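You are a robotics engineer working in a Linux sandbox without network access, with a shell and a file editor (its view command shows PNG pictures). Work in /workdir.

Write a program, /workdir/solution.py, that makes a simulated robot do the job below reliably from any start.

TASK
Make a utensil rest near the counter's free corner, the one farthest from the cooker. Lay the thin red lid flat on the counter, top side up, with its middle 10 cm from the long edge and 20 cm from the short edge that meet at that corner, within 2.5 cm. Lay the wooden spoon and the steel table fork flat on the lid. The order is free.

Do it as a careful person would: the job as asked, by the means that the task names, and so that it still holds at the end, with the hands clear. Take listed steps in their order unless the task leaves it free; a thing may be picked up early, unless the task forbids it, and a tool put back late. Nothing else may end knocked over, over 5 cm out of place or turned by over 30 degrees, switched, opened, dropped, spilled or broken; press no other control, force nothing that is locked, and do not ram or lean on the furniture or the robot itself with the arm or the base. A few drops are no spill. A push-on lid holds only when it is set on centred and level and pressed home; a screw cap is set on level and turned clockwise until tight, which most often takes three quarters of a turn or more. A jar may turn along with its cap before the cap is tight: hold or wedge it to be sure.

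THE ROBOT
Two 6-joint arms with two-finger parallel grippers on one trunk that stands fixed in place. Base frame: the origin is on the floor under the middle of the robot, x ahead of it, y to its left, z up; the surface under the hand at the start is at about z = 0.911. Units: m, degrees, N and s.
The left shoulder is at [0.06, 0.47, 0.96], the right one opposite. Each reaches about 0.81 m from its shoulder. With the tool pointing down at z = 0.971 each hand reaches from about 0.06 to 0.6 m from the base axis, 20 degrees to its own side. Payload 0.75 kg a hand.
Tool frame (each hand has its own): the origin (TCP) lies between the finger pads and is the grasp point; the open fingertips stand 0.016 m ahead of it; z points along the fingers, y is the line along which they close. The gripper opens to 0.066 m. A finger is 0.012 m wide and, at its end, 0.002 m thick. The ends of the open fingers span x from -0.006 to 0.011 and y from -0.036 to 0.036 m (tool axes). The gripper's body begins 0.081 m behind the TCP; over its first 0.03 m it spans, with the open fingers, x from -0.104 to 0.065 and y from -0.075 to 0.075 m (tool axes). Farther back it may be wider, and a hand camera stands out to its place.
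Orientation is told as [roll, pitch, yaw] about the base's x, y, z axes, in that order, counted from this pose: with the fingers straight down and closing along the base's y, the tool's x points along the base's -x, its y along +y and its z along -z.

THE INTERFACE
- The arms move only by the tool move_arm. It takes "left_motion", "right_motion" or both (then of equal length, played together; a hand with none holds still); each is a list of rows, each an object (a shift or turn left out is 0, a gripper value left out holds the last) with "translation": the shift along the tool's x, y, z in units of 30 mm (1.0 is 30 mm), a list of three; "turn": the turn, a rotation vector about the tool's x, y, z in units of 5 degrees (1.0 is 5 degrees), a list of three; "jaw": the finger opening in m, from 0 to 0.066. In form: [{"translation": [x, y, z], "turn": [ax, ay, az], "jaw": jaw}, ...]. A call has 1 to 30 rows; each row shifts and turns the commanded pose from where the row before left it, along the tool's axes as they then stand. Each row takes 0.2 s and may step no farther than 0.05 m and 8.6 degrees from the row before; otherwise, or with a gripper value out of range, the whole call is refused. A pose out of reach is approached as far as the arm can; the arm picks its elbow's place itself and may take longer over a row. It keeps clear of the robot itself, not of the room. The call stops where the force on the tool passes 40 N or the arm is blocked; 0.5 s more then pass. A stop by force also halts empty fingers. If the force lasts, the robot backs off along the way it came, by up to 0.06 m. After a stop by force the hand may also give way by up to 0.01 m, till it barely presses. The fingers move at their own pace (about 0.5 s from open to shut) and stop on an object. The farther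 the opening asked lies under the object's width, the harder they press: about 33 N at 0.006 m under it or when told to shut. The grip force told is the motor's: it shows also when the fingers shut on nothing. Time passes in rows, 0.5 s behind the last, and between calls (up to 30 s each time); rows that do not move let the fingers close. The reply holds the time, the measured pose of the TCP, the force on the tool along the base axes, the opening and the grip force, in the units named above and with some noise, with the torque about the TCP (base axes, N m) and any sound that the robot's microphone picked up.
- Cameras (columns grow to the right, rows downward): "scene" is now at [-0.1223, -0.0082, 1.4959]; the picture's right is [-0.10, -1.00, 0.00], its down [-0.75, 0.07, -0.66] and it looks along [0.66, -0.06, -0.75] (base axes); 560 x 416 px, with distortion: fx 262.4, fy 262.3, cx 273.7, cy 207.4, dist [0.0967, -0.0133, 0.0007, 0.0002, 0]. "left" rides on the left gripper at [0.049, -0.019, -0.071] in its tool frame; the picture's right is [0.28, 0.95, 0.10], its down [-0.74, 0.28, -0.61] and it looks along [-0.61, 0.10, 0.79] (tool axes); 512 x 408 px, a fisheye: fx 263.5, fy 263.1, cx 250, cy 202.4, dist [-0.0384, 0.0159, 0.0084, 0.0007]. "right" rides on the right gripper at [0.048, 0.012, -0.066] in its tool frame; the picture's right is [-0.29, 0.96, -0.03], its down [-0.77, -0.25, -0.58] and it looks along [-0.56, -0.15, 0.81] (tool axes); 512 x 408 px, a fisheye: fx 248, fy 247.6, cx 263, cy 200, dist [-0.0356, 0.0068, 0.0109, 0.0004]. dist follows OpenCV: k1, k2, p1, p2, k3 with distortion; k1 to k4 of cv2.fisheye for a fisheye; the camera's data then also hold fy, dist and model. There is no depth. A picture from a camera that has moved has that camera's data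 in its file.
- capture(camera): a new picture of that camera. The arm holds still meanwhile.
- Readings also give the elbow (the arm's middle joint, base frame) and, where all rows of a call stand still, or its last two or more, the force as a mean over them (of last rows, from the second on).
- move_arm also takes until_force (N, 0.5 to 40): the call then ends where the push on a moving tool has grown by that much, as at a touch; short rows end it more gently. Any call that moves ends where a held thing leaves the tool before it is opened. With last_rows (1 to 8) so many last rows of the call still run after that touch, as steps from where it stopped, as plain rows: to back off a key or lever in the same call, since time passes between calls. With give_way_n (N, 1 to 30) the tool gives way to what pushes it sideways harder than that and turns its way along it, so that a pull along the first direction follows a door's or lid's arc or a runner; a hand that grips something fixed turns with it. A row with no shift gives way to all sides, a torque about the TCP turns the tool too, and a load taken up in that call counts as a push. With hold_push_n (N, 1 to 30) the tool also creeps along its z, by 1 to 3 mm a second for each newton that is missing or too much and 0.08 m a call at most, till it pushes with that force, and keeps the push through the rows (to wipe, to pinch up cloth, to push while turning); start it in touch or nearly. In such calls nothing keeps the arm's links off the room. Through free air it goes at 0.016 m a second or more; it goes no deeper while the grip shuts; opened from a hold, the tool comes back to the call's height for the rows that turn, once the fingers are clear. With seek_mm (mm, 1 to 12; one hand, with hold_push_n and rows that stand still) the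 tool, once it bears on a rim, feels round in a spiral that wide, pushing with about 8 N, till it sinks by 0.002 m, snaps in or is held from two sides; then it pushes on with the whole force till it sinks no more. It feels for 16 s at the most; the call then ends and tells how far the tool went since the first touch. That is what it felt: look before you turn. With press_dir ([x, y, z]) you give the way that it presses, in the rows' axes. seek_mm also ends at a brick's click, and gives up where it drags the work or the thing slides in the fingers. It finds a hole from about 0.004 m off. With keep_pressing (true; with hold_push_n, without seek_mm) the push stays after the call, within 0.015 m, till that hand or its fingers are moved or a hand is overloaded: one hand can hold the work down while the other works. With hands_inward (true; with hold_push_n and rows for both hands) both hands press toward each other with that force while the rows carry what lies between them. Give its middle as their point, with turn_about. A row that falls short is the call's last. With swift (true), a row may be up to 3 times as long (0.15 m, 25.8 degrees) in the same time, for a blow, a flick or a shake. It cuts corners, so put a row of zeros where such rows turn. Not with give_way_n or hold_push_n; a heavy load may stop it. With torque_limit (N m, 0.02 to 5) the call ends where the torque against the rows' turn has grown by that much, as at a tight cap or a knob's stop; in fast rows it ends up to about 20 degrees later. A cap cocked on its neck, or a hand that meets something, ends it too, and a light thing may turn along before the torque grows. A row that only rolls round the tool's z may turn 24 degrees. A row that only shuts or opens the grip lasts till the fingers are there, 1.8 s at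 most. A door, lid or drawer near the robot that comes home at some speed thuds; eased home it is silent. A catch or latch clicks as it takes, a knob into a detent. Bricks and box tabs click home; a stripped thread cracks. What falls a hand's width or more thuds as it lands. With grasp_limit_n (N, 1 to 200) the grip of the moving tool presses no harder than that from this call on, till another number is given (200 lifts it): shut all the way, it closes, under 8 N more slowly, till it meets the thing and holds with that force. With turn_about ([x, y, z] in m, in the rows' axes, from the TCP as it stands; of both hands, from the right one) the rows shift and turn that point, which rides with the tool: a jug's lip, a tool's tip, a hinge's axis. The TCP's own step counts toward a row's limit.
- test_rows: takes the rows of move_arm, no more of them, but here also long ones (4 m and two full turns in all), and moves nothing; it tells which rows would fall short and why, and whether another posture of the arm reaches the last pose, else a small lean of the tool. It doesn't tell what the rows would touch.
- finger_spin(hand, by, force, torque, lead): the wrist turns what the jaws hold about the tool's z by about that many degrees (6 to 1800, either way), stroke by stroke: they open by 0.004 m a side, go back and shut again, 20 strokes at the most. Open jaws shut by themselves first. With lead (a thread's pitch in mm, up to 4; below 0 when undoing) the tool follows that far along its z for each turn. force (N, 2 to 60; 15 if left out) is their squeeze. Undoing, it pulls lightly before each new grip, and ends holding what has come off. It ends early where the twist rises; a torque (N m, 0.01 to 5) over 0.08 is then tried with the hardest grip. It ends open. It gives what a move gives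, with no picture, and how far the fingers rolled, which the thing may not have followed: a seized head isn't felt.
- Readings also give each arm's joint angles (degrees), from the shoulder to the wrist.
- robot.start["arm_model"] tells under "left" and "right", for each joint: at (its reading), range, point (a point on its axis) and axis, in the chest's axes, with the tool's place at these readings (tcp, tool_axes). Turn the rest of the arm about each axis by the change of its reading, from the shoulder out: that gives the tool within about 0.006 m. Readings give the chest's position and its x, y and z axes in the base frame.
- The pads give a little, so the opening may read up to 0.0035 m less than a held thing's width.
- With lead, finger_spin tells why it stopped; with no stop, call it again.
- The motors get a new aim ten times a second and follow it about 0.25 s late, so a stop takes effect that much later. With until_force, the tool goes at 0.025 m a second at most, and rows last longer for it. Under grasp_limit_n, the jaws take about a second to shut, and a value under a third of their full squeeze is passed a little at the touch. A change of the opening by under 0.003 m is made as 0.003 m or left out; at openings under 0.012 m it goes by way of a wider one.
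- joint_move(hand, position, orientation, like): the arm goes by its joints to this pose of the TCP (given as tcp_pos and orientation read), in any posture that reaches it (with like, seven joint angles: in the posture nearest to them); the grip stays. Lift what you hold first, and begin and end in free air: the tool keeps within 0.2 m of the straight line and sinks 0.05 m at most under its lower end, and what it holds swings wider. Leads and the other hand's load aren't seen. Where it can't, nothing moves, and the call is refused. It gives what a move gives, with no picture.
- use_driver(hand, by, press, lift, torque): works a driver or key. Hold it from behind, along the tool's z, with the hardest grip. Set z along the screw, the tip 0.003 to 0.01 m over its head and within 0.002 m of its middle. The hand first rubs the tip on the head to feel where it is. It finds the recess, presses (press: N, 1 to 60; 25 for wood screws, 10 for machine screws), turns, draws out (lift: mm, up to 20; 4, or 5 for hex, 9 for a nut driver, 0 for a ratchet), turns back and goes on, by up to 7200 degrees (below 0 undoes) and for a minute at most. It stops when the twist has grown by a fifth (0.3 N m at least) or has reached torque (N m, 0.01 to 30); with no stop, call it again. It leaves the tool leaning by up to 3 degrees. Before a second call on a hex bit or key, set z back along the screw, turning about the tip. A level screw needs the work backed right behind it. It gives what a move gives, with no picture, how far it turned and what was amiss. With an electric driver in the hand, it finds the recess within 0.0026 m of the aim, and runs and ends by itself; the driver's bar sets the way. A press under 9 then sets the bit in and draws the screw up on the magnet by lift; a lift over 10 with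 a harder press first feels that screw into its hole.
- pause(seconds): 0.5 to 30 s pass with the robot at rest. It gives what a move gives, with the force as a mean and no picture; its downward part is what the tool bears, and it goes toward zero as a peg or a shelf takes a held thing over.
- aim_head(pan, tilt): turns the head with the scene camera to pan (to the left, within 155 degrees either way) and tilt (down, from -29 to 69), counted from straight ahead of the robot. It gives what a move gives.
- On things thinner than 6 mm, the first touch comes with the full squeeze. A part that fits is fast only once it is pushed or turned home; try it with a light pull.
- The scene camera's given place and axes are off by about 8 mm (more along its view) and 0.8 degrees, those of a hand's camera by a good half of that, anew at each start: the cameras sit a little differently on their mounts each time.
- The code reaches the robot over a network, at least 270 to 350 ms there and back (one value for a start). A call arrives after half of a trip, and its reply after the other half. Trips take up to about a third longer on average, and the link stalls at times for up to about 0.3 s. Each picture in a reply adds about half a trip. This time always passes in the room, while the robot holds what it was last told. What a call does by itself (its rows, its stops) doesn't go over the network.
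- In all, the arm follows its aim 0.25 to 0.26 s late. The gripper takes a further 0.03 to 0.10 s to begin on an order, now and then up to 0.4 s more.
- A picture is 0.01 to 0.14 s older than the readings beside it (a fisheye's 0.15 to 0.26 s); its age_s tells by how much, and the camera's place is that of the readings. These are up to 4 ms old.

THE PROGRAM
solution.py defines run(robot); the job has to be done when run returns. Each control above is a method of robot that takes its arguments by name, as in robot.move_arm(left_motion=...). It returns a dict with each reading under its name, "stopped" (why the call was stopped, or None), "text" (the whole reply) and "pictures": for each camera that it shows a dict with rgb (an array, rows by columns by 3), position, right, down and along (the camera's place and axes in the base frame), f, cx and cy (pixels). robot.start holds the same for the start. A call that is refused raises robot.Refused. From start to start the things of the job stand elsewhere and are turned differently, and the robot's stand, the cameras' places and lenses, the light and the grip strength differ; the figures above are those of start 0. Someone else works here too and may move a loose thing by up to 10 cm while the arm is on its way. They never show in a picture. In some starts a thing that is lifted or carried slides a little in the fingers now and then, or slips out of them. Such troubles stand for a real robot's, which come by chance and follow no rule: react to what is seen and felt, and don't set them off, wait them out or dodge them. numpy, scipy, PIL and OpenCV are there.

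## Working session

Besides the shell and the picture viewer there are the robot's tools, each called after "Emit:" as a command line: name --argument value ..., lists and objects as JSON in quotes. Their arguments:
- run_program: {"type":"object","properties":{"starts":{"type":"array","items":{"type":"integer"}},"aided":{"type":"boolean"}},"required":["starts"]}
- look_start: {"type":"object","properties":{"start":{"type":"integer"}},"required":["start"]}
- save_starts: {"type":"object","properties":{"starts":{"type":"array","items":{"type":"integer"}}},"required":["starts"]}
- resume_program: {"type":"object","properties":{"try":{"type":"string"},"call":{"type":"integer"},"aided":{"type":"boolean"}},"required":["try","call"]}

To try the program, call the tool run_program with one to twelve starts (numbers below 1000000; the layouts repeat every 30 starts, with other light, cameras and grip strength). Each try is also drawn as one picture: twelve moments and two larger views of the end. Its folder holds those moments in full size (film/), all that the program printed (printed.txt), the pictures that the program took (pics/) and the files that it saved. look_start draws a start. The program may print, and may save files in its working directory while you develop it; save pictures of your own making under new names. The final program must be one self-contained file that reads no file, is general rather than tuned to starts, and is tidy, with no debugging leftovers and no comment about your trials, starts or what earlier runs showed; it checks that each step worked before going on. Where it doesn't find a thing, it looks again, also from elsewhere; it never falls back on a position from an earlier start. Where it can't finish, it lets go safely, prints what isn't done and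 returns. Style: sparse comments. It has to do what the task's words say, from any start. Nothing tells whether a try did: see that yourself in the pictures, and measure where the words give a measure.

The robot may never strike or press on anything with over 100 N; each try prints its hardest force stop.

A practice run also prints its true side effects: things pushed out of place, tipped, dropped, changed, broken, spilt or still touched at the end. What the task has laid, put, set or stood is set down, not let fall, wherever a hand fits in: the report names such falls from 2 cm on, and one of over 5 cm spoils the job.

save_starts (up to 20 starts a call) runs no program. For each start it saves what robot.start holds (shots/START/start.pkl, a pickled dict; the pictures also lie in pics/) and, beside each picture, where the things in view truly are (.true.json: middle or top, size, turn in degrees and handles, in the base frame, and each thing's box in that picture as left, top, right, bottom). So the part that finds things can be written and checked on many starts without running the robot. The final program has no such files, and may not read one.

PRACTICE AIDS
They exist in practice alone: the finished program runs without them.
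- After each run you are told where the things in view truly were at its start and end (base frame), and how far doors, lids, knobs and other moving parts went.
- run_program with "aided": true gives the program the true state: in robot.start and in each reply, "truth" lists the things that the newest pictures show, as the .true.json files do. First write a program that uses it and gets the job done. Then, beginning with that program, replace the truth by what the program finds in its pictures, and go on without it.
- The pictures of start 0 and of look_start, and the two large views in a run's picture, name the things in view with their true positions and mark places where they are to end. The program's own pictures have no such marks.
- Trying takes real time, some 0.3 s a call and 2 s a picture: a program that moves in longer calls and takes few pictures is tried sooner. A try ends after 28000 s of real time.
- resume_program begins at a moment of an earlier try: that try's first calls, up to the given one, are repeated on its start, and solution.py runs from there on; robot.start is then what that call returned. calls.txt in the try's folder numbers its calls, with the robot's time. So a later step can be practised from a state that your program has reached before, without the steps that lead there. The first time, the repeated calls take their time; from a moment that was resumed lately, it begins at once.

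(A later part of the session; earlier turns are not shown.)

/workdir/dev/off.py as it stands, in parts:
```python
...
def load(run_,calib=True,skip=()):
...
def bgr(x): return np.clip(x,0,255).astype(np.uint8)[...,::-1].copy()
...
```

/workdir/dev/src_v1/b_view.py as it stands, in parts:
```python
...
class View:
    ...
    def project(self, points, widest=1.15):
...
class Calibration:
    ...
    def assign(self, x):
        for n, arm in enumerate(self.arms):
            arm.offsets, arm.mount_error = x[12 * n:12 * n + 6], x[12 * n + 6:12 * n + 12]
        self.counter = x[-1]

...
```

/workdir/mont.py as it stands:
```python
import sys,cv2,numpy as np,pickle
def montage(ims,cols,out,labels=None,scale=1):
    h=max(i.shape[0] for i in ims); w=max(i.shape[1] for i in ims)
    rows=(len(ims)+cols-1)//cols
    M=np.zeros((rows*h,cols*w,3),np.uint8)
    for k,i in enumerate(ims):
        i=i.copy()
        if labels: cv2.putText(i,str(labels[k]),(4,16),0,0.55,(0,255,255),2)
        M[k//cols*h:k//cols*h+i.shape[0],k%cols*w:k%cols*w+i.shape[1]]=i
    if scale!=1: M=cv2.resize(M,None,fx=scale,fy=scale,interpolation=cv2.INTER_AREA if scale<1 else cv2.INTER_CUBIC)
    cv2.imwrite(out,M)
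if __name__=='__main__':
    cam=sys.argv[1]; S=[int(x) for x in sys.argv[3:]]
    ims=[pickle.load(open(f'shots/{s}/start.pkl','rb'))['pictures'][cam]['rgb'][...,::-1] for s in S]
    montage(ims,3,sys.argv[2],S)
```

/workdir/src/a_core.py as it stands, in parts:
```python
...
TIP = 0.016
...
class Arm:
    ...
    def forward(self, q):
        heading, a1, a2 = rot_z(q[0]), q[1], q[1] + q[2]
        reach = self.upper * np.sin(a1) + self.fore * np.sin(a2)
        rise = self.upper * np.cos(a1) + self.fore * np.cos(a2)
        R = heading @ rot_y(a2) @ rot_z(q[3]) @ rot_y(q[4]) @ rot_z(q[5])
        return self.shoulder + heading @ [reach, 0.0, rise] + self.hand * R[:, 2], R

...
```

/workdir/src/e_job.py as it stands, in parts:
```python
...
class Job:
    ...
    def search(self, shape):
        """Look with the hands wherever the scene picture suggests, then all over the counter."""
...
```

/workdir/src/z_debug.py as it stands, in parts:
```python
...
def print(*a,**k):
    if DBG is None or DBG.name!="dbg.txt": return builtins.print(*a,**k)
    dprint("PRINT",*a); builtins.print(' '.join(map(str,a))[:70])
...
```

View /workdir/v/a.png

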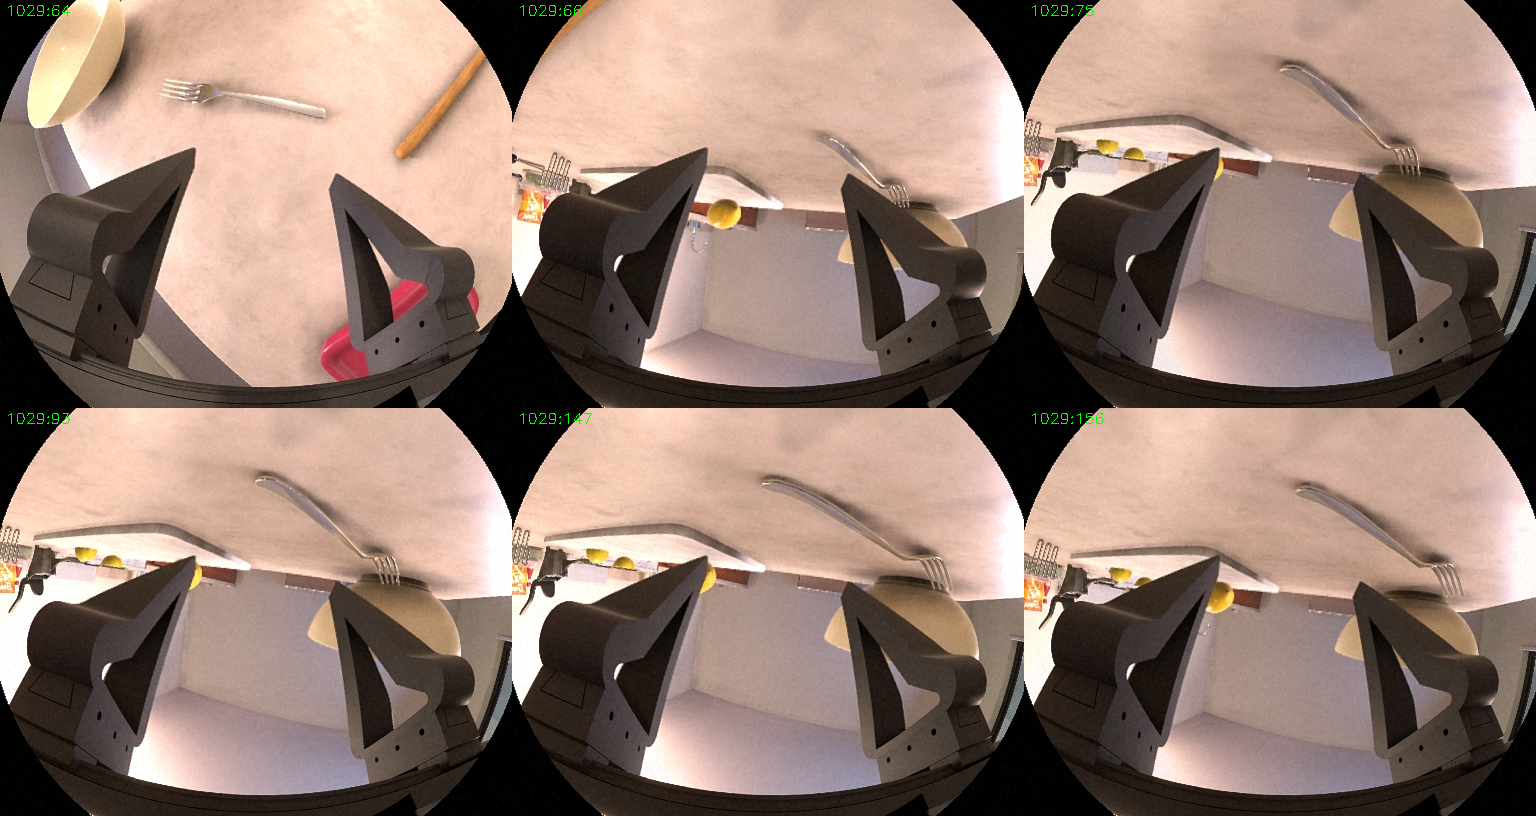

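```bash
cd /workdir && cat src/b_view.py src/c_find.py; grep " cal " runs/041_start1029/dbg.txt
```

```text
# ---------------------------------------------------------------- pictures

class Grid:
    """A level raster; rows run along the base's x, columns along its y."""

    def __init__(self, low, high, cell):
        self.cell = cell
        self.low = np.round(np.asarray(low[:2]) / cell) * cell
        self.shape = tuple(np.round((np.asarray(high[:2]) - self.low) / cell).astype(int))

    @classmethod
    def around(cls, centre, half, cell):
        return cls(np.asarray(centre[:2]) - half, np.asarray(centre[:2]) + half, cell)

    def xy(self, index):
        return self.low + np.asarray(index) * self.cell

    def index(self, xy):
        return (np.asarray(xy)[..., :2] - self.low) / self.cell

    def points(self, z):
        xy = self.xy(np.moveaxis(np.indices(self.shape), 0, -1))
        return np.dstack([xy, np.full(self.shape, z)])


class View:
    """A picture with its lens and its camera's pose."""

    def __init__(self, picture, arm=None):
        self.lens, self.arm = picture, arm
        self.rgb = picture['rgb'].astype(np.float32)
        self.given = np.array(picture['position'], float), camera_axes(picture)
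        if arm:
            R = self.given[1] @ arm.mount[1].T
            self.joints = arm.inverse(self.given[0] - R @ arm.mount[0], R)

    def pose(self):
        arm = self.arm
        if not arm:
            return self.given
        p, R = arm.forward(self.joints + arm.offsets)
        return p + R @ (arm.mount[0] + arm.mount_error[:3]), R @ turn(arm.mount_error[3:]) @ arm.mount[1]

    def project(self, points, widest=1.15):
        position, R = self.pose()
        x, y, z = np.moveaxis(((points - position) @ R).astype(np.float32), -1, 0)
        k = self.lens['dist']
        r = np.hypot(x, y) + 1e-9
        angle = np.arctan2(r, z)
        if self.lens['model'] == 'fisheye':
            t = angle ** 2
            scale = angle * (1 + t * (k[0] + t * (k[1] + t * (k[2] + t * k[3])))) / r
            u, v = x * scale, y * scale
        else:
            x, y = x / np.maximum(z, 1e-3), y / np.maximum(z, 1e-3)
            t = np.minimum(x * x + y * y, 4)
            scale = 1 + t * (k[0] + t * (k[1] + t * k[4]))
            u = x * scale + 2 * k[2] * x * y + k[3] * (t + 2 * x * x)
            v = y * scale + 2 * k[3] * x * y + k[2] * (t + 2 * y * y)
        u = np.where(angle < widest, u * self.lens['f'] + self.lens['cx'], -99)
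        return u.astype(np.float32), (v * self.lens['fy'] + self.lens['cy']).astype(np.float32)

    def flatten(self, image, grid, z):
        """The image as it lies on the level plane at height z."""
        return cv2.remap(image, *self.project(grid.points(z)), cv2.INTER_LINEAR)


def blur(image, sigma):
    return cv2.GaussianBlur(image, (0, 0), sigma)


def masked_blur(image, mask, sigma):
    mask = mask.astype(np.float32)
    if image.ndim == 3:
        return blur(image * mask[..., None], sigma) / (blur(mask, sigma)[..., None] + 1e-6)
    return blur(image * mask, sigma) / (blur(mask, sigma) + 1e-6)


# ---------------------------------------------------------------- calibration

class Calibration:
    """Finds the joint offsets, the hand cameras' seats and the counter's height.

    They are the values with which the laminate's pattern lines up between hand pictures
    and with which fingertips that touch the counter lie in its plane.
    """
    CELL, PATCH = 0.0015, 16
    SPREAD = np.r_[np.radians([1.0, 1.5, 2.0, 3.0, 2.5, 2.0]), [0.005] * 3, np.radians([0.4] * 3)]

    def __init__(self, arms):
        self.arms = arms
        self.counter = COUNTER_GUESS
        self.views, self.pairs, self.touches = [], [], []

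    def texture(self, view, grid):
        flat = view.flatten(view.rgb, grid, self.counter)
        grey = flat.mean(2)
        tint = flat / (grey[..., None] + 1)
        near = np.linalg.norm(grid.points(0)[..., :2] - view.pose()[0][:2], axis=2) < 0.36
        bright = near & (grey > 0.45 * np.percentile(grey, 95)) & (grey > 40)
        if bright.sum() < 500:
            return np.zeros(grid.shape, np.float32), np.zeros(grid.shape, bool)
        bare = near & (np.abs(tint - np.median(tint[bright], axis=0)).max(2) < 0.06)
        bare = ndi.binary_erosion(bare & (grey > 0.6 * np.median(grey[bright])), iterations=4)
        log = np.log(grey + 1)
        detail = masked_blur(log, bare, 1.2) - masked_blur(log, bare, 5)
        return np.clip(detail * bare, -0.025, 0.025), bare

    def match(self, first, second, grid, textures, search):
        """Rays of the two views, in their cameras' axes, that show the same spots."""
        (a, seen_a), (b, seen_b) = textures
        r, size = self.PATCH, 2 * self.PATCH + 1
        shared = cv2.blur((seen_a & seen_b).astype(np.float32), (size, size)) > 0.9
        found = []
        for i, j in itertools.product(*(range(r + search, n - r - search, 16) for n in grid.shape)):
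            patch = a[i - r:i + r + 1, j - r:j + r + 1]
            if not shared[i, j] or (np.abs(patch) > 0.024).mean() > 0.03 or patch.std() < 5e-4:
                continue
            area = b[i - r - search:i + r + search + 1, j - r - search:j + r + search + 1]
            score = cv2.matchTemplate(area, patch, cv2.TM_CCOEFF_NORMED)
            k, m = np.unravel_index(score.argmax(), score.shape)
            if score[k, m] > 0.5 and 0 < min(k, m) and max(k, m) < 2 * search:
                found.append([(i, j), (i + k - search + peak_offset(score[k - 1:k + 2, m]),
                                       j + m - search + peak_offset(score[k, m - 1:m + 2]))])
        if len(found) < 6:
            return None
        spots = grid.xy(np.array(found))
        rays = []
        for n, view in enumerate((first, second)):
            position, R = view.pose()
            rays.append((np.c_[spots[:, n], np.full(len(spots), self.counter)] - position) @ R)
        return first, second, rays

    def values(self):
        return np.concatenate([np.r_[arm.offsets, arm.mount_error] for arm in self.arms] + [[self.counter]])

    def assign(self, x):
        for n, arm in enumerate(self.arms):
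            arm.offsets, arm.mount_error = x[12 * n:12 * n + 6], x[12 * n + 6:12 * n + 12]
        self.counter = x[-1]

    def misfits(self, x):
        """Gaps in mm between matched spots, and between touching fingertips and the counter."""
        self.assign(x)
        poses = {view: view.pose() for view in self.views}
        gaps = [np.zeros((0, 2))]
        for first, second, rays in self.pairs:
            spots, heights = [], []
            for view, ray in zip((first, second), rays):
                position, R = poses[view]
                d = ray @ R.T
                heights.append(position[2] - self.counter)
                spots.append(position[:2] - d[:, :2] * heights[-1] / d[:, 2:])
            gaps.append((spots[0] - spots[1]) * 0.22 / np.mean(heights))
        for arm, joints, gap in self.touches:
            gaps.append([[lowest_tip(*arm.forward(joints + arm.offsets), gap) - self.counter, 0.0]])
        return 1000 * np.concatenate(gaps)

    def solve(self, tolerances):
        x = self.values()
        centre = np.append(np.zeros(len(x) - 1), COUNTER_GUESS)
        spread = np.append(np.tile(self.SPREAD, len(self.arms)), 0.008)
        share = np.concatenate([np.full(len(rays[0]), min(0.3, 12 / len(rays[0]))) for _, _, rays in self.pairs]
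                               + [np.ones(len(self.touches))])
        for tolerance in tolerances:
            gaps = self.misfits(x)
            slopes = np.stack([(self.misfits(x + 1e-5 * e) - gaps).ravel() / 1e-5 for e in np.eye(len(x))], 1)
            weight = np.repeat(share / (1 + (gaps ** 2).sum(1) / tolerance ** 2), 2)
            x = x - np.linalg.solve(slopes.T @ (slopes * weight[:, None]) + np.diag(spread ** -2),
                                    slopes.T @ (weight * gaps.ravel()) + (x - centre) / spread ** 2)
        self.assign(x)

    def add_view(self, view):
        def apart(other):
            return np.linalg.norm(other.pose()[0] - view.pose()[0])

        own = sorted((v for v in self.views if v.arm is view.arm), key=apart)
        others = sorted((v for v in self.views if v.arm is not view.arm), key=apart)
        partners = [v for v in own[:3] + others[:2] if apart(v) < 0.45]
        self.views.append(view)
        grid = Grid.around(view.pose()[0], 0.38, self.CELL)
        earlier = self.pairs
        rounds = [(34, (20, 12, 7, 4, 2)), (12, (4, 2, 1.5))] if len(own) < 3 else []
        for search, tolerances in (rounds + [(7, (3, 1.5))] if partners else []):
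            mine = self.texture(view, grid)
            pairs = [self.match(view, v, grid, (mine, self.texture(v, grid)), search) for v in partners]
            self.pairs = earlier + [pair for pair in pairs if pair]
            self.solve(tolerances)

    def support(self, arm):
        """How many pairs of this arm's views line up well."""
        good = np.linalg.norm(self.misfits(self.values()), axis=1) < 2
        ends = np.cumsum([len(rays[0]) for _, _, rays in self.pairs]).astype(int)
        return sum(first.arm is arm and second.arm is arm and part.sum() >= 8 and part.mean() > 0.5
                   for (first, second, _), part in zip(self.pairs, np.split(good, ends)))

    def add_touch(self, arm):
        self.touches.append((arm, arm.read_joints(), arm.gap()))
        self.solve((6, 4))


def peak_offset(three):
    return (three[0] - three[2]) / (2 * (three[0] - 2 * three[1] + three[2]) - 1e-9)


def lowest_tip(p, R, gap):
    return p[2] + TIP * R[2, 2] - abs(R[2, 1]) * (gap / 2 + 0.002) + min(-0.006 * R[2, 0], 0.006 * R[2, 0])


# ---------------------------------------------------------------- things

class Shape:
    """A thing's outline, from rows of (place along it, half width, height, depth below that, rise above it) in mm."""

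    def __init__(self, name, spread, rows, rounded=False, cant=0.0):
        self.name, self.spread, self.cant = name, spread, np.radians(cant)
        self.rows = np.array([(*row, 0, 0)[:5] for row in rows]) / 1000
        loop = np.r_[self.rows, self.rows[::-1] * [1, -1, 1, 1, 1], self.rows[:1]]
        run = np.r_[0, np.cumsum(np.linalg.norm(np.diff(loop[:, :2], axis=0), axis=1))]
        x, y, z, self.below, self.above = (np.interp(np.arange(120) / 120 * run[-1], run, c) for c in loop.T)
        self.outline, self.rounding = np.c_[x, y, z], abs(y) * rounded
        tangent = np.roll(self.outline, -1, 0) - np.roll(self.outline, 1, 0)
        self.normals = np.cross(UP, tangent) / np.linalg.norm(tangent[:, :2], axis=1, keepdims=True)

    def bulge(self, to_eye):
        """How far the thing's sides seem to stand out beyond the outline."""
        slant = (to_eye * self.normals).sum(-1) / np.maximum(to_eye[..., 2], 0.01)
        return np.hypot(self.rounding, slant * np.where(slant > 0, self.below, self.above)) - self.rounding


LID = Shape('lid', 0.06, [(x, y, 23, 13) for x, y in [(-83, 20), (-81, 31), (-75, 40), (-66, 46), (-55, 48),
                                                      (55, 48), (66, 46), (75, 40), (81, 31), (83, 20)]])
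SPOON = Shape('spoon', 0.03, [(-149, 2, 7, 2, 2), (-144, 6, 7, 6, 6), (60, 6, 9, 6, 6), (66, 10, 11, 7, 4),
                              (75, 17, 12, 9, 2), (90, 23, 12, 11, 1), (107, 24, 12, 12, 1), (125, 22, 12, 11, 1),
                              (140, 15, 12, 7, 1), (149, 5, 12, 2, 1)], rounded=True, cant=8)
FORK = Shape('fork', 0.12, [(-98, 4, 2), (-95, 6, 2), (-58, 5.8, 5), (4, 3.3, 11.5), (14, 3.5, 10), (24, 7.5, 7),
                            (39, 12, 2), (51, 12.5, 2), (74, 12.5, 9), (98, 11.5, 21)])


class Spot:
    """A level frame: its origin, its heading and how far its floor lies above the counter."""

    def __init__(self, xy, yaw, lift=0.0, size=1.0, roll=0.0):
        self.xy, self.yaw, self.lift, self.size, self.roll = np.array(xy[:2], float), yaw, lift, size, roll
        self.score, self.askew, self.arm = 0.0, 0.0, None

    def to_world(self, xy):
        return self.xy + np.asarray(xy)[..., :2] @ rot_z(self.yaw)[:2, :2].T

    def to_local(self, xy):
        return (np.asarray(xy)[..., :2] - self.xy) @ rot_z(self.yaw)[:2, :2]


def ramp(x, low, high):
    return np.clip((x - low) / (high - low), 0, 1)


def on_counter(corner, xy, margin=0.0):
    along, inward = np.moveaxis(corner.to_local(xy), -1, 0)
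    return (along > margin) & (inward > margin) & (along < 1.2) & (inward < 0.7)


# ---------------------------------------------------------------- finding

NEUTRAL = 0.2
CORNER_RADIUS = 0.022


class Finder:
    """Finds things and the counter's corner in one view."""

    def __init__(self, view, counter):
        self.view, self.counter = view, counter
        self.log = np.log(blur(view.rgb, 0.6) + 8)
        self.bare = self.worktop_colour()
        self.hidden = self.finger_mask() if view.arm else np.zeros(self.log.shape[:2], bool)

    def worktop_colour(self):
        grid = Grid.around(self.view.pose()[0] if self.view.arm else [0.55, 0.0], 0.3, 0.01)
        pixels = self.view.flatten(self.log, grid, self.counter).reshape(-1, 3)
        paleness = pixels.min(1)
        usual, palest = np.percentile(paleness[paleness > 2], [60, 95])
        return np.median(pixels[paleness >= max(usual, palest - 0.3)], axis=0)

    def finger_mask(self):
        view = self.view
        p, R = view.arm.forward(view.joints + view.arm.offsets)
        tips = view.project(p + np.array([[0, -0.035, TIP], [0, 0.035, TIP]]) @ R.T)[1]
        relative = self.log - self.bare
        dark = (relative.max(2) < -0.6) & (relative[..., 0] - relative[..., 1] < 0.3)
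        dark[:max(int(tips.min()) - 25, 0)] = False
        labels = ndi.label(ndi.binary_opening(dark, iterations=2))[0]
        border = np.r_[labels[-1], labels[:, 0], labels[:, -1]]
        return ndi.binary_dilation(np.isin(labels, border[border > 0]), iterations=4)

    def silhouettes(self, things, margin):
        mask, eye = np.zeros(self.hidden.shape, np.uint8), self.view.pose()[0]
        for shape, spot in things:
            floor = self.counter + spot.lift
            bulge = shape.bulge(np.append(spot.to_local(eye), eye[2] - floor) - shape.outline)
            outline = shape.outline * spot.size + (margin + bulge[:, None]) * shape.normals
            points = np.c_[spot.to_world(outline), floor + outline[:, 2]]
            pixels = np.round(self.view.project(points, 2.0)).T
            cv2.fillPoly(mask, [pixels.astype(np.int32)], 1)
        return mask > 0

    def evidence(self, shape):
        """How much each pixel looks like a part of the thing, from 0 to 1."""
        relative = self.log - self.bare
        # Glare from the window cools the colours of the worktop and of what lies on it.
        lit = np.float32((relative.mean(2) > -0.15) & (relative[..., 0] - relative[..., 2] < 0.05))
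        around, width = (12, 151) if self.view.arm else (4, 19)
        relative -= blur(relative * lit[..., None], around) / (blur(lit, around)[..., None] + 0.1)
        red, yellow = relative[..., 0] - relative[..., 1], relative[..., 1] - relative[..., 2]
        lid = ramp(red - 0.5 * np.maximum(yellow, 0), 0.2, 0.4)
        warmth = np.maximum(red + yellow, 0) * (1 - lid)
        warmth -= cv2.morphologyEx(blur(warmth, 1.5), cv2.MORPH_OPEN, np.ones((width, width), np.uint8), borderValue=0)
        # Against an overexposed worktop shadows look warm too, though less so than the wood beside them.
        warmth -= 0.13 * ramp(ndi.maximum_filter(ndi.minimum_filter(warmth, 5), 2 * around), 0.35, 0.6)
        wood = ramp(warmth, 0.06, 0.3) * ramp(red, 0.02, 0.1) * ramp(yellow, -0.02, 0.06)
        if shape is not FORK:
            return lid if shape is LID else wood
        if self.view.arm:
            detail = blur(np.abs((blur(self.log, 0.6) - blur(self.log, 1.5)).mean(2)), 1.0)
            grain = np.median(detail[(self.log - self.bare).min(2) > -0.4])
            detail = ramp(np.log(detail / (grain + 0.001) + 1e-3), 0.3, 2.3)
            # Thin tines take on the colour of what lies under them.
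            lid, wood = 0.55 * lid, cv2.morphologyEx(wood, cv2.MORPH_OPEN, np.ones((5, 5), np.uint8))
        else:
            plain = np.log(cv2.medianBlur(self.view.lens['rgb'], 15).astype(np.float32) + 8)
            detail = ramp(blur(np.abs(self.log - plain).max(2), 0.7), 0.03, 0.12)
        return detail * (1 - np.maximum(lid, wood))

    def candidates(self, shape, evidence, centre, half, lift, yaws, count):
        """The best places on a coarse raster."""
        cell, margin = 0.003, 56
        grid = Grid.around(centre, np.asarray(half) + margin * cell, cell)
        rows, columns = np.array(grid.shape) - 2 * margin
        outline, normals = shape.outline[::2], shape.normals[::2]
        levels = np.round((outline[:, 2] + (shape.above - shape.below)[::2] / 3) / 0.004).astype(int)
        soft = blur(evidence, 1.5 if self.view.arm else 0.5)
        both = np.dstack([np.where(self.hidden, 0, soft - NEUTRAL), soft * ~self.hidden]).astype(np.float32)
        layers = {k: cv2.split(self.view.flatten(both, grid, self.counter + lift + 0.004 * k)) for k in set(levels)}
        inset = 0.01 if shape is LID else 0.004 if shape is SPOON else 0.002
        best, best_yaw = np.full((rows, columns), -np.inf, np.float32), np.zeros((rows, columns))
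        for yaw in yaws:
            parts = np.zeros((6, rows, columns), np.float32)
            for side, (offset, add) in enumerate(((-inset, np.add), (0.011, np.subtract))):
                steps = np.round(Spot([0, 0], yaw).to_world(outline + offset * normals) / cell).astype(int) + margin
                for n, (i, j) in enumerate(steps):
                    add(parts[n // 10], layers[levels[n]][side][i:i + rows, j:j + columns], out=parts[n // 10])
            score = parts.mean(0) + 0.5 * parts.min(0)
            best_yaw[score > best] = yaw
            best = np.maximum(best, score)
        peaks = np.argwhere(best == ndi.maximum_filter(best, 15))
        peaks = peaks[np.argsort(-best[tuple(peaks.T)])[:count]]
        return [Spot(grid.xy(peak + margin), best_yaw[tuple(peak)], lift) for peak in peaks]

    def contrasts(self, shape, image, spot, poses):
        """For poses (x, y, yaw, size): inside against outside along the outline, and where that is seen."""
        axes = rot_z(poses[:, 2]) @ rot_x(shape.cant + spot.roll)
        origins = np.c_[poses[:, :2], np.full(len(poses), self.counter + spot.lift)][:, None]
        outline = poses[:, 3:, None] * shape.outline
        to_eye = (self.view.pose()[0] - origins) @ axes - outline
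        stretch = np.hypot(1, (to_eye * shape.normals).sum(2) / to_eye[..., 2])
        pixel = np.maximum(np.linalg.norm(to_eye, axis=2) / self.view.lens['f'], 0.0009) * stretch
        inset, outset = (1.0, 5.0) if shape is FORK else (2.0, 2.0)
        bulge, samples = shape.bulge(to_eye), []
        for offset in (-np.minimum(inset * pixel, 0.005 + bulge), np.minimum(outset * pixel, 0.01)):
            points = origins + (outline + (bulge + offset)[..., None] * shape.normals) @ axes.transpose(0, 2, 1)
            samples.append(cv2.remap(image, *self.view.project(points), cv2.INTER_LINEAR))
        return samples[0][..., 0] - samples[1][..., 0], samples[0][..., 1] * samples[1][..., 1]

    def refine(self, shape, evidence, spot, size=None):
        image = np.dstack([blur(evidence, 0.8), ~self.hidden]).astype(np.float32)
        pose = np.r_[spot.xy, spot.yaw, 1.0]
        stencil = np.array(list(itertools.product((0, -1, 1), repeat=4))) * [0.004, 0.0015, 0.025, 0.04]
        for scale in (2, 1, 1, 1, 0.5, 0.5, 0.25, 0.25):
            poses = pose + scale * np.c_[Spot([0, 0], pose[2]).to_world(stencil), stencil[:, 2:]]
            poses[:, 3] = size or np.clip(poses[:, 3], 1 - shape.spread, 1 + shape.spread)
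            contrast, seen = self.contrasts(shape, image, spot, poses)
            parts = ((contrast - NEUTRAL) * seen).reshape(len(poses), 6, -1).mean(2)
            best = (parts.mean(1) + 0.2 * parts.min(1)).argmax()
            pose = poses[best]
        found = Spot(pose, pose[2], spot.lift, pose[3])
        found.seen, found.arm = seen[best].mean(), self.view.arm
        found.score = NEUTRAL + (parts[best].mean() + 0.5 * parts[best].min()) / 1.5
        if shape is FORK and self.view.arm and not size:
            endless = ramp(self.runs_on(shape, evidence, found).min(), 0.45, 0.8)
            found.score *= 0.3 + 0.7 * self.tines(image, found) * (1 - endless)
        return found

    def tines(self, image, spot):
        """How clearly there are stripes where the fork's tines should be, from 0 to 1."""
        patch = np.stack(np.meshgrid(np.linspace(0.058, 0.093, 12), np.arange(-13, 14) / 1000), -1)
        z = self.counter + spot.lift + np.interp(patch[..., 0], FORK.rows[:, 0], FORK.rows[:, 2])
        pixels = self.view.project(np.dstack([spot.to_world(patch * spot.size), z]))
        detail, seen = cv2.split(cv2.remap(image, *pixels, cv2.INTER_LINEAR))
        steps = np.diff(cv2.remap(self.log, *pixels, cv2.INTER_LINEAR).mean(2), axis=0)
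        wave = np.exp(2j * np.pi * np.arange(len(steps)) / 6.9) / len(steps)
        striped = 2 * abs(wave @ (steps - steps.mean(0))) ** 2 / (steps.var(0) + 1e-4)
        weight = seen.min(0) / max(seen.min(0).sum(), 6)
        return ramp(striped @ weight, 0.1, 0.33) * ramp(detail[3::5].min(0) @ weight, 0.1, 0.45)

    def runs_on(self, shape, evidence, spot):
        """How far the evidence goes on beyond either end of the supposed thing, from 0 to 1."""
        beyond = np.stack(np.meshgrid(shape.rows[-1, 0] + np.arange(27, 60, 5) / 1000, np.arange(-6, 7) / 500), -1)
        ends = [np.dstack([spot.to_world(side * beyond), np.full(beyond.shape[:2], self.counter)]) for side in (-1, 1)]
        evidence = np.float32(evidence * ~self.hidden)
        return np.array([cv2.remap(evidence, *self.view.project(end), cv2.INTER_LINEAR).max(0).mean() for end in ends])

    def find(self, shape, centre, half, lift=0.0, count=4):
        """Places near the centre that look like the thing, best first."""
        evidence = self.evidence(shape)
        yaws = np.radians(np.arange(0, 180, 6) if shape is LID else np.arange(0, 360, 3))
        spots = self.candidates(shape, evidence, centre, half, lift, yaws, count)
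        if shape is FORK:
            spots += [Spot(spot.xy, spot.yaw + np.pi, lift) for spot in spots]
        return sorted((self.refine(shape, evidence, spot) for spot in spots), key=lambda spot: -spot.score)

    def track(self, shape, known, half):
        """The best place for a thing that should lie about as known."""
        evidence = self.evidence(shape)
        yaws = known.yaw + np.radians(np.arange(-15, 16, 3))
        spots = [known] + self.candidates(shape, evidence, known.xy, half, known.lift, yaws, 1)
        return max((self.refine(shape, evidence, spot, known.size) for spot in spots),
                   key=lambda spot: spot.score - np.linalg.norm(spot.xy - known.xy))

    def roll(self, shape, known):
        """The roll about its long axis with which the thing's outline fits best."""
        evidence, rolls = self.evidence(shape), np.radians(np.arange(-28, 29, 4))
        spots = [Spot(known.xy, known.yaw, known.lift, roll=roll) for roll in rolls]
        scores = np.array([self.refine(shape, evidence, spot, size=1.0).score for spot in spots])
        # The evidence ends a little inside the outline, which alone reads as a roll away from the camera.
        bias = np.radians(3.7) * np.sign(known.to_local(self.view.pose()[0])[1])
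        return np.average(rolls, weights=np.exp((scores - scores.max()) / 0.01)) - bias

    def edges(self, frame, grid):
        """Evidence that the worktop begins at each cell, going along the frame's x and along its y."""
        red, green, blue = cv2.split(self.log - self.bare)
        image = np.dstack([(red + green + blue) / 3, red - blue, red - green, ~self.hidden]).astype(np.float32)
        points = grid.points(self.counter)
        points[..., :2] = frame.to_world(points)
        flat = blur(cv2.remap(image, *self.view.project(points), cv2.INTER_LINEAR), 1)
        worktop = ramp(flat[..., 0], -0.8, -0.45) * ramp(flat[..., 2], 0.35, 0.2)
        found = []
        for axis, across in enumerate(((9, 1), (1, 9))):
            inner, outer = np.roll(flat, -1, axis), np.roll(flat, 1, axis)
            change = (inner - outer)[..., :3]
            step = np.maximum(change, -0.7 * change) @ np.float32([1, 1.5, 1.5])
            # The borders of shadows are soft.
            step = cv2.morphologyEx(step, cv2.MORPH_TOPHAT, np.ones(across, np.uint8))
            found.append(step / (step + 0.1) * np.roll(worktop, -6, axis) * (inner[..., 3] * outer[..., 3] > 0.98))
        return found

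    def find_corner(self, guess, half, swing):
        """The counter's corner near the guess, with its x along the long edge and its y along the short one."""
        cell, length = (0.0015, 90) if self.view.arm else (0.005, 80)
        grid = Grid([-half[0] - 40 * cell, -half[1]], np.add(half, [0.25, length * cell]), cell)
        frames = [Spot(guess.xy, guess.yaw + a) for a in np.radians(np.linspace(-swing, swing, 41))]
        frame = max(frames, key=lambda frame: self.edges(frame, grid)[1][:, 2:-length].mean(0).max())
        short, long = self.edges(frame, grid)
        # Of two lines close together, the outer one is the foot of the worktop's side.
        lines = long.mean(0)
        j = 2 + (lines - 0.5 * np.roll(ndi.maximum_filter1d(lines, 5), -6))[2:-length].argmax()
        bend, radius = int(0.03 / cell), CORNER_RADIUS / cell
        long = ndi.maximum_filter1d(long, 3)
        stretch = ndi.uniform_filter1d(long[:, j], 40)
        begins = np.roll(stretch, -20 - bend) - np.roll(stretch, 20)
        arc = [(i, round(radius - np.sqrt(radius ** 2 - max(radius - i, 0) ** 2))) for i in range(bend // 6, bend)]
        rounded = ramp(np.mean([np.roll(long[:, j + k], -i) for i, k in arc], axis=0), 0.05, 0.4)
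        score = np.sqrt(short[:, j + bend:j + length].mean(1) * np.maximum(begins, 0) * rounded)[40:-int(0.25 / cell)]
        corner = Spot(frame.to_world(grid.xy([40 + score.argmax(), j])), frame.yaw)
        corner.score = score.max()
        return corner

    def clutter(self, without):
        """Pixels that show neither bare worktop nor the given things, and those among them that are solidly dark."""
        relative = self.log - self.bare
        dark = relative.max(2) < -0.6
        detail = np.abs((self.log - blur(self.log, 2)).mean(2))
        other = dark | (detail > 0.025 + 3 * np.median(detail[abs(relative).max(2) < 0.15]))
        unknown = ~ndi.binary_dilation(self.silhouettes(without, 0.012), iterations=3)
        other = ndi.binary_opening(ndi.binary_closing(other & unknown, np.ones((6, 6))), np.ones((3, 3)))
        return other, ndi.binary_opening(dark & unknown, np.ones((8, 8)))
  cal left [ 0.  -0.2 -0.1 -1.8  0.2 -0.4] [11.   0.5 -6.5] [-0.1  0.2 -0. ] z 0.9086 pairs 3 n 184 med 0.38 in 1.0
  cal left [ 0.   0.5 -0.6 -2.   0.1 -0.3] [10.4  0.9 -8.3] [-0.1  0.2 -0. ]  cal right [ 0.  -0.1 -0.2  0.6  0.8  2.4] [ 7.2 -0.9 -5.3] [-0.1  0.1  0.1] z 0.9097 pairs 9 n 423 med 0.45 in 0.99
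  cal left [ 0.   0.5 -0.6 -2.   0.1 -0.3] [10.4  0.9 -8.3] [-0.1  0.2 -0. ]  cal right [-0.   0.1 -0.3  0.5  0.8  2.4] [ 7.1 -0.8 -5.6] [-0.1  0.1  0.1] z 0.9094 pairs 12 n 582 med 0.43 in 0.99
  cal left [ 0.   0.  -0.2 -2.   0.2 -0.3] [10.7  0.9 -8.1] [-0.1  0.2 -0. ]  cal right [-0.   0.2 -0.6  0.5  1.   2.4] [ 7.1 -0.8 -5.6] [-0.1  0.1  0.1] z 0.9106 pairs 16 n 743 med 0.43 in 0.99
  cal left [ 0.7  0.1 -0.1 -1.9  0.2 -0.2] [10.5  0.7 -9.1] [-0.1  0.2 -0.1]  cal right [-0.2 -0.2  0.1  0.4  0.5  2.3] [ 6.8 -0.9 -6.3] [-0.1  0.1  0.1] z 0.9113 pairs 63 n 3246 med 0.46 in 0.99
```

```bash
cd /workdir && cat > dev/w1.py <<'E'
import re,glob,sys,numpy as np
num=r'(-?\d+\.?\d*(?:e-?\d+)?)'
for f in sorted(glob.glob('/workdir/runs/*/dbg.txt')):
    run=f.split('/')[-2]
    if int(run[:3])<int(sys.argv[1]): continue
    L=open(f).read().split('\n')
    for i,l in enumerate(L):
        m=re.search(r'== drag (\w+) (\w+)',l)
        if not m: continue
        sh=m[2]
        def spot(l):
            m=re.search(r'\('+num+','+num+','+num+'°',l); return np.array([float(x) for x in m.groups()])
        prev=[x for x in L[:i] if f'find {sh}' in x and 'l0.0 ' in x][-1]
        hov=[x for x in L[i:i+5] if f'track {sh}' in x]
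        plan=[x for x in L[:i] if f'drag {sh}:' in x][-1]
        pr=[]; tr=[]
        for x in L[i+1:i+14]:
            if '==' in x: break
            if ' press ' in x: pr.append(x)
            if ' trace ' in x: tr.append(x)
        if len(pr)<2: continue
        nxt=[x for x in L[i:] if f'find {sh}' in x and 'l0.0 ' in x]
        if not nxt: continue
        def vecs(x): return [np.array([float(t) for t in re.split(r'[ ,]+',v.strip())]) for v in re.findall(r'\[([^\]]*)\]',x)[1:]]
        a,b,t=vecs(pr[0]),vecs(pr[1]),vecs(tr[-1])
        s0,s1,h=spot(prev),spot(nxt[0]),spot(hov[0])
        pull=b[0][:2]-a[0][:2]; 
        along=int(re.search(r'\[(-?\d+)\] ->',plan)[1])/1000
        pt=lambda s:s[:2]+along*np.array([np.cos(np.radians(s[2])),np.sin(np.radians(s[2]))])
        got=(pt(s1)-pt(s0))@pull/(pull@pull)
        r=np.linalg.norm(a[0][:2]-[0.06,0.47 if m[1]=='left' else -0.47])
        d=h[:2]-s0[:2]; y=np.radians(s0[2])
        print(f"{run[:3]}:{run[9:]:5}{sh:6}{along*1000:5.0f} r{r:.3f} pull {np.linalg.norm(pull)*1000:4.0f} got {got:5.2f} dz0 {t[1][2]:5.1f} dz1 {(a[0][2]-t[0][2])*1000:5.1f} dz2 {(b[0][2]-a[0][2])*1000:5.1f} hov {(d[0]*np.cos(y)+d[1]*np.sin(y))*1000:4.0f} {(-d[0]*np.sin(y)+d[1]*np.cos(y))*1000:3.0f}")
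E
python3 dev/w1.py 34 | sort -k2,2 -k4,4
```

```text
039:299  fork     47 r0.616 pull   88 got  1.01 dz0   0.3 dz1  -0.9 dz2   0.1 hov    3   0
040:215  fork     47 r0.620 pull   23 got  0.91 dz0   2.6 dz1  -0.9 dz2  -1.2 hov    2   0
039:304  fork     47 r0.622 pull  115 got  0.94 dz0   1.0 dz1   0.0 dz2  -2.3 hov    2  -1
040:274  fork     47 r0.624 pull   85 got  0.94 dz0   1.6 dz1  -0.6 dz2  -2.0 hov    1  -0
040:304  fork     47 r0.624 pull  114 got  0.95 dz0   0.6 dz1  -0.3 dz2  -1.7 hov    2  -1
039:317  fork    -82 r0.629 pull  113 got  1.01 dz0  -0.8 dz1  -0.5 dz2  -0.3 hov    1  -0
039:290  fork    -82 r0.630 pull  116 got  1.00 dz0   1.8 dz1  -5.3 dz2   0.0 hov   -1   3
039:303  fork     47 r0.633 pull   27 got  1.01 dz0   0.2 dz1  -1.6 dz2  -0.1 hov    6  -1
040:309  fork    -82 r0.650 pull   86 got  1.02 dz0   1.3 dz1  -3.2 dz2   0.2 hov    1   1
040:295  spoon   107 r0.619 pull   58 got  1.03 dz0   0.6 dz1  -4.1 dz2   0.1 hov    0  -1
040:309  spoon  -120 r0.634 pull  115 got  1.05 dz0   1.7 dz1  -9.4 dz2  -0.8 hov   -2  -1
039:308  spoon  -120 r0.666 pull  114 got  1.08 dz0   3.4 dz1 -12.0 dz2   0.9 hov   -1  -0
041:1027 fork     47 r0.619 pull   55 got  1.07 dz0   0.9 dz1  -1.1 dz2  -0.1 hov    5   1
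041:1021 fork     47 r0.621 pull  116 got  1.01 dz0   1.3 dz1  -3.1 dz2  -0.3 hov    8   2
041:1025 fork     47 r0.621 pull   23 got  1.11 dz0   1.2 dz1  -1.8 dz2  -0.1 hov    7   0
041:1024 fork     47 r0.622 pull  115 got  0.95 dz0  -0.6 dz1  -0.5 dz2  -1.9 hov    1  -0
040:1010 fork    -82 r0.630 pull  117 got  1.02 dz0  -0.9 dz1  -0.9 dz2   0.1 hov    0   4
041:1023 fork     47 r0.633 pull   56 got  0.98 dz0   0.9 dz1  -1.3 dz2   0.0 hov    7  -2
041:1029 fork    -82 r0.706 pull  131 got -0.03 dz0  -1.2 dz1  -3.1 dz2   0.4 hov   32 -17
041:1029 fork    -94 r0.706 pull   26 got  0.30 dz0   1.4 dz1  -2.6 dz2  -3.1 hov    4   1
041:1029 fork    -94 r0.725 pull   24 got  0.01 dz0   0.4 dz1  -1.2 dz2  -3.3 hov    2   1
041:1029 fork    -94 r0.728 pull   27 got -0.02 dz0  -0.2 dz1  -0.7 dz2  -3.4 hov    2   1
041:1029 fork    -82 r0.729 pull   26 got -0.01 dz0   0.5 dz1  -1.8 dz2  -2.9 hov   -2   1
041:1029 fork    -94 r0.731 pull   26 got -0.20 dz0   0.6 dz1  -1.2 dz2  -3.5 hov    4   0
041:1029 fork    -82 r0.733 pull   27 got -0.14 dz0  -0.6 dz1  -0.6 dz2  -3.1 hov    2  -0
041:1029 fork    -94 r0.739 pull   27 got -0.04 dz0   2.2 dz1  -2.9 dz2  -3.8 hov   20  -3
041:1029 fork    -82 r0.742 pull   27 got  0.03 dz0   0.4 dz1  -0.6 dz2  -3.8 hov   11  -1
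041:1029 fork    -82 r0.745 pull   27 got -0.05 dz0   1.2 dz1  -0.9 dz2  -4.6 hov   19  -2
041:1029 fork    -82 r0.746 pull   27 got  1.25 dz0   1.1 dz1  -2.8 dz2   0.0 hov   18  -2
041:1029 spoon   107 r0.611 pull  145 got  0.99 dz0   1.5 dz1  -3.3 dz2  -0.2 hov    2  -2
041:1028 spoon  -120 r0.665 pull  114 got  1.15 dz0   1.3 dz1  -4.9 dz2 -10.8 hov   -3  -2
```

```bash
cd /workdir && for r in runs/041_*; do echo -n "$r "; grep " cal " $r/dbg.txt | tail -1 | sed -E 's/ +/ /g' | cut -c1-190; done; cat > dev/w2.py <<'E'
exec(open('/workdir/dev/off.py').read())
ims=[]
for a in sys.argv[1:]:
    r,idx=a.split(':'); arms,cal,V=load(r,False)
    L=pickle.load(open(f'/workdir/runs/{r}/log.pkl','rb'))
    for v in V:
        if str(v.i) in idx.split(','):
            k=5; im=cv2.resize(bgr(v.rgb),None,fx=k,fy=k,interpolation=cv2.INTER_CUBIC)
            for x,col in((L[v.i][1]['cal'],(0,255,0)),(np.zeros(25),(255,0,0))):
                cal.assign(x); p,R=v.arm.forward(v.joints+v.arm.offsets)
                P=np.array([(x,y,TIP) for x in(-0.006,0,0.006,0.011) for y in(-0.036,-0.033,0.033,0.036)])
                for a,b in zip(*v.project(p+P@R.T)): cv2.circle(im,(int((a+.5)*k),int((b+.5)*k)),3,col,-1)
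            ims.append(im[100*k:230*k,140*k:400*k])
cv2.imwrite('/workdir/v/a.png',np.vstack(ims))
E
python3 dev/w2.py 041_start1029:82
```

```text
runs/041_start1020  cal left [-0.8 0. -0.4 -0. -1.4 -1.2] [ 2.9 -1. -2.8] [ 0.5 -0.1 -0.1] cal right [-1.5 0.2 -0.6 2. 2.7 -1.4] [ 4.6 -2.7 0.9] [-0.1 -0. -0. ] z 0.9134 pairs 40 n 1253 med 0.49 in 0.99
runs/041_start1021  cal left [ 0.1 -0.2 -0.1 -0.4 0.1 0.7] [ 4.6 2.8 -3.5] [-0.2 0.3 0. ] cal right [-0. 0.3 -1.1 -0.4 1.6 -0.1] [ 0.1 5.5 -1.4] [-0.2 -0.2 -0. ] z 0.9067 pairs 44 n 1791 med 0.5 in 0.99
runs/041_start1023  cal right [ 0. 0.1 -0.1 -0.7 -1.2 0.6] [-2.2 -0.4 -0. ] [ 0.1 -0.4 0. ] z 0.9086 pairs 24 n 802 med 0.3 in 1.0
runs/041_start1024  cal left [-0. 0.1 -0.3 -0.1 2.1 1.5] [-1.1 1. -1. ] [ 0.2 -0.1 0. ] cal right [-0.9 -0.7 0.7 3.4 1. 0.6] [-0.2 -2.2 -1.4] [-0.1 -0.2 0.1] z 0.9118 pairs 39 n 1445 med 0.42 in 0.99
runs/041_start1025  cal left [ 0. 0.4 -1.1 0.9 -2.3 -2.6] [-7.2 -1.2 6.7] [ 0.2 -0. -0.1] z 0.9082 pairs 24 n 714 med 0.38 in 0.98
runs/041_start1026  cal left [ 1.6 -0.3 -0.1 -2.2 2. -2.5] [-4.2 4.7 5.2] [-0.1 -0.2 -0.1] cal right [-0.3 0.1 -0.2 2.9 -2.5 -1.5] [-5.2 -1.3 -2.5] [-0. -0.1 -0.1] z 0.9125 pairs 46 n 1737 med 0.52 in 0.98
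runs/041_start1027  cal left [ 0.2 0.3 -1.4 -1.8 -1.2 3.5] [-7.9 1.2 10. ] [-0.3 -0.1 0.2] cal right [-1.1 0.1 -0.7 0.8 1.1 0.6] [ 0.8 -0. -0.4] [-0.3 0.1 0. ] z 0.9069 pairs 33 n 943 med 0.54 in 0.99
runs/041_start1028  cal left [-0.3 0.4 -0.8 3.9 1.7 -1.8] [ 0.4 3.1 -0.5] [ 0.3 0.1 -0.1] cal right [ 2.4 1.2 -1.6 -3.1 -3.8 2.1] [11. 2.1 -7.6] [0.2 0.1 0.1] z 0.9068 pairs 55 n 1856 med 0.55 in 0.98
runs/041_start1029  cal left [ 0.7 0.1 -0.1 -1.9 0.2 -0.2] [10.5 0.7 -9.1] [-0.1 0.2 -0.1] cal right [-0.2 -0.2 0.1 0.4 0.5 2.3] [ 6.8 -0.9 -6.3] [-0.1 0.1 0.1] z 0.9113 pairs 63 n 3246 med 0.46 in 0.99
runs/041_start1030  cal left [ 0.4 -0.3 0.5 0. 0.5 1.8] [-3.1 1.6 12.5] [-0.3 -0.2 0.1] cal right [ 0.6 0.1 -0. -0.5 -1.8 0.5] [ 2.8 -2.4 -4.5] [-0. -0.1 0. ] z 0.9044 pairs 51 n 2254 med 0.46 in 0.99
runs/041_start1031  cal left [ 0.2 0.1 -1.3 -4.2 -3.4 -3. ] [ 5.5 4.3 -0.5] [ 0.2 -0. -0.2] cal right [-0.5 -0.3 0.7 -2.1 -0.1 3.3] [ 2.3 -2.5 5. ] [ 0.2 -0. 0.1] z 0.9102 pairs 64 n 1872 med 0.49 in 0.98
```

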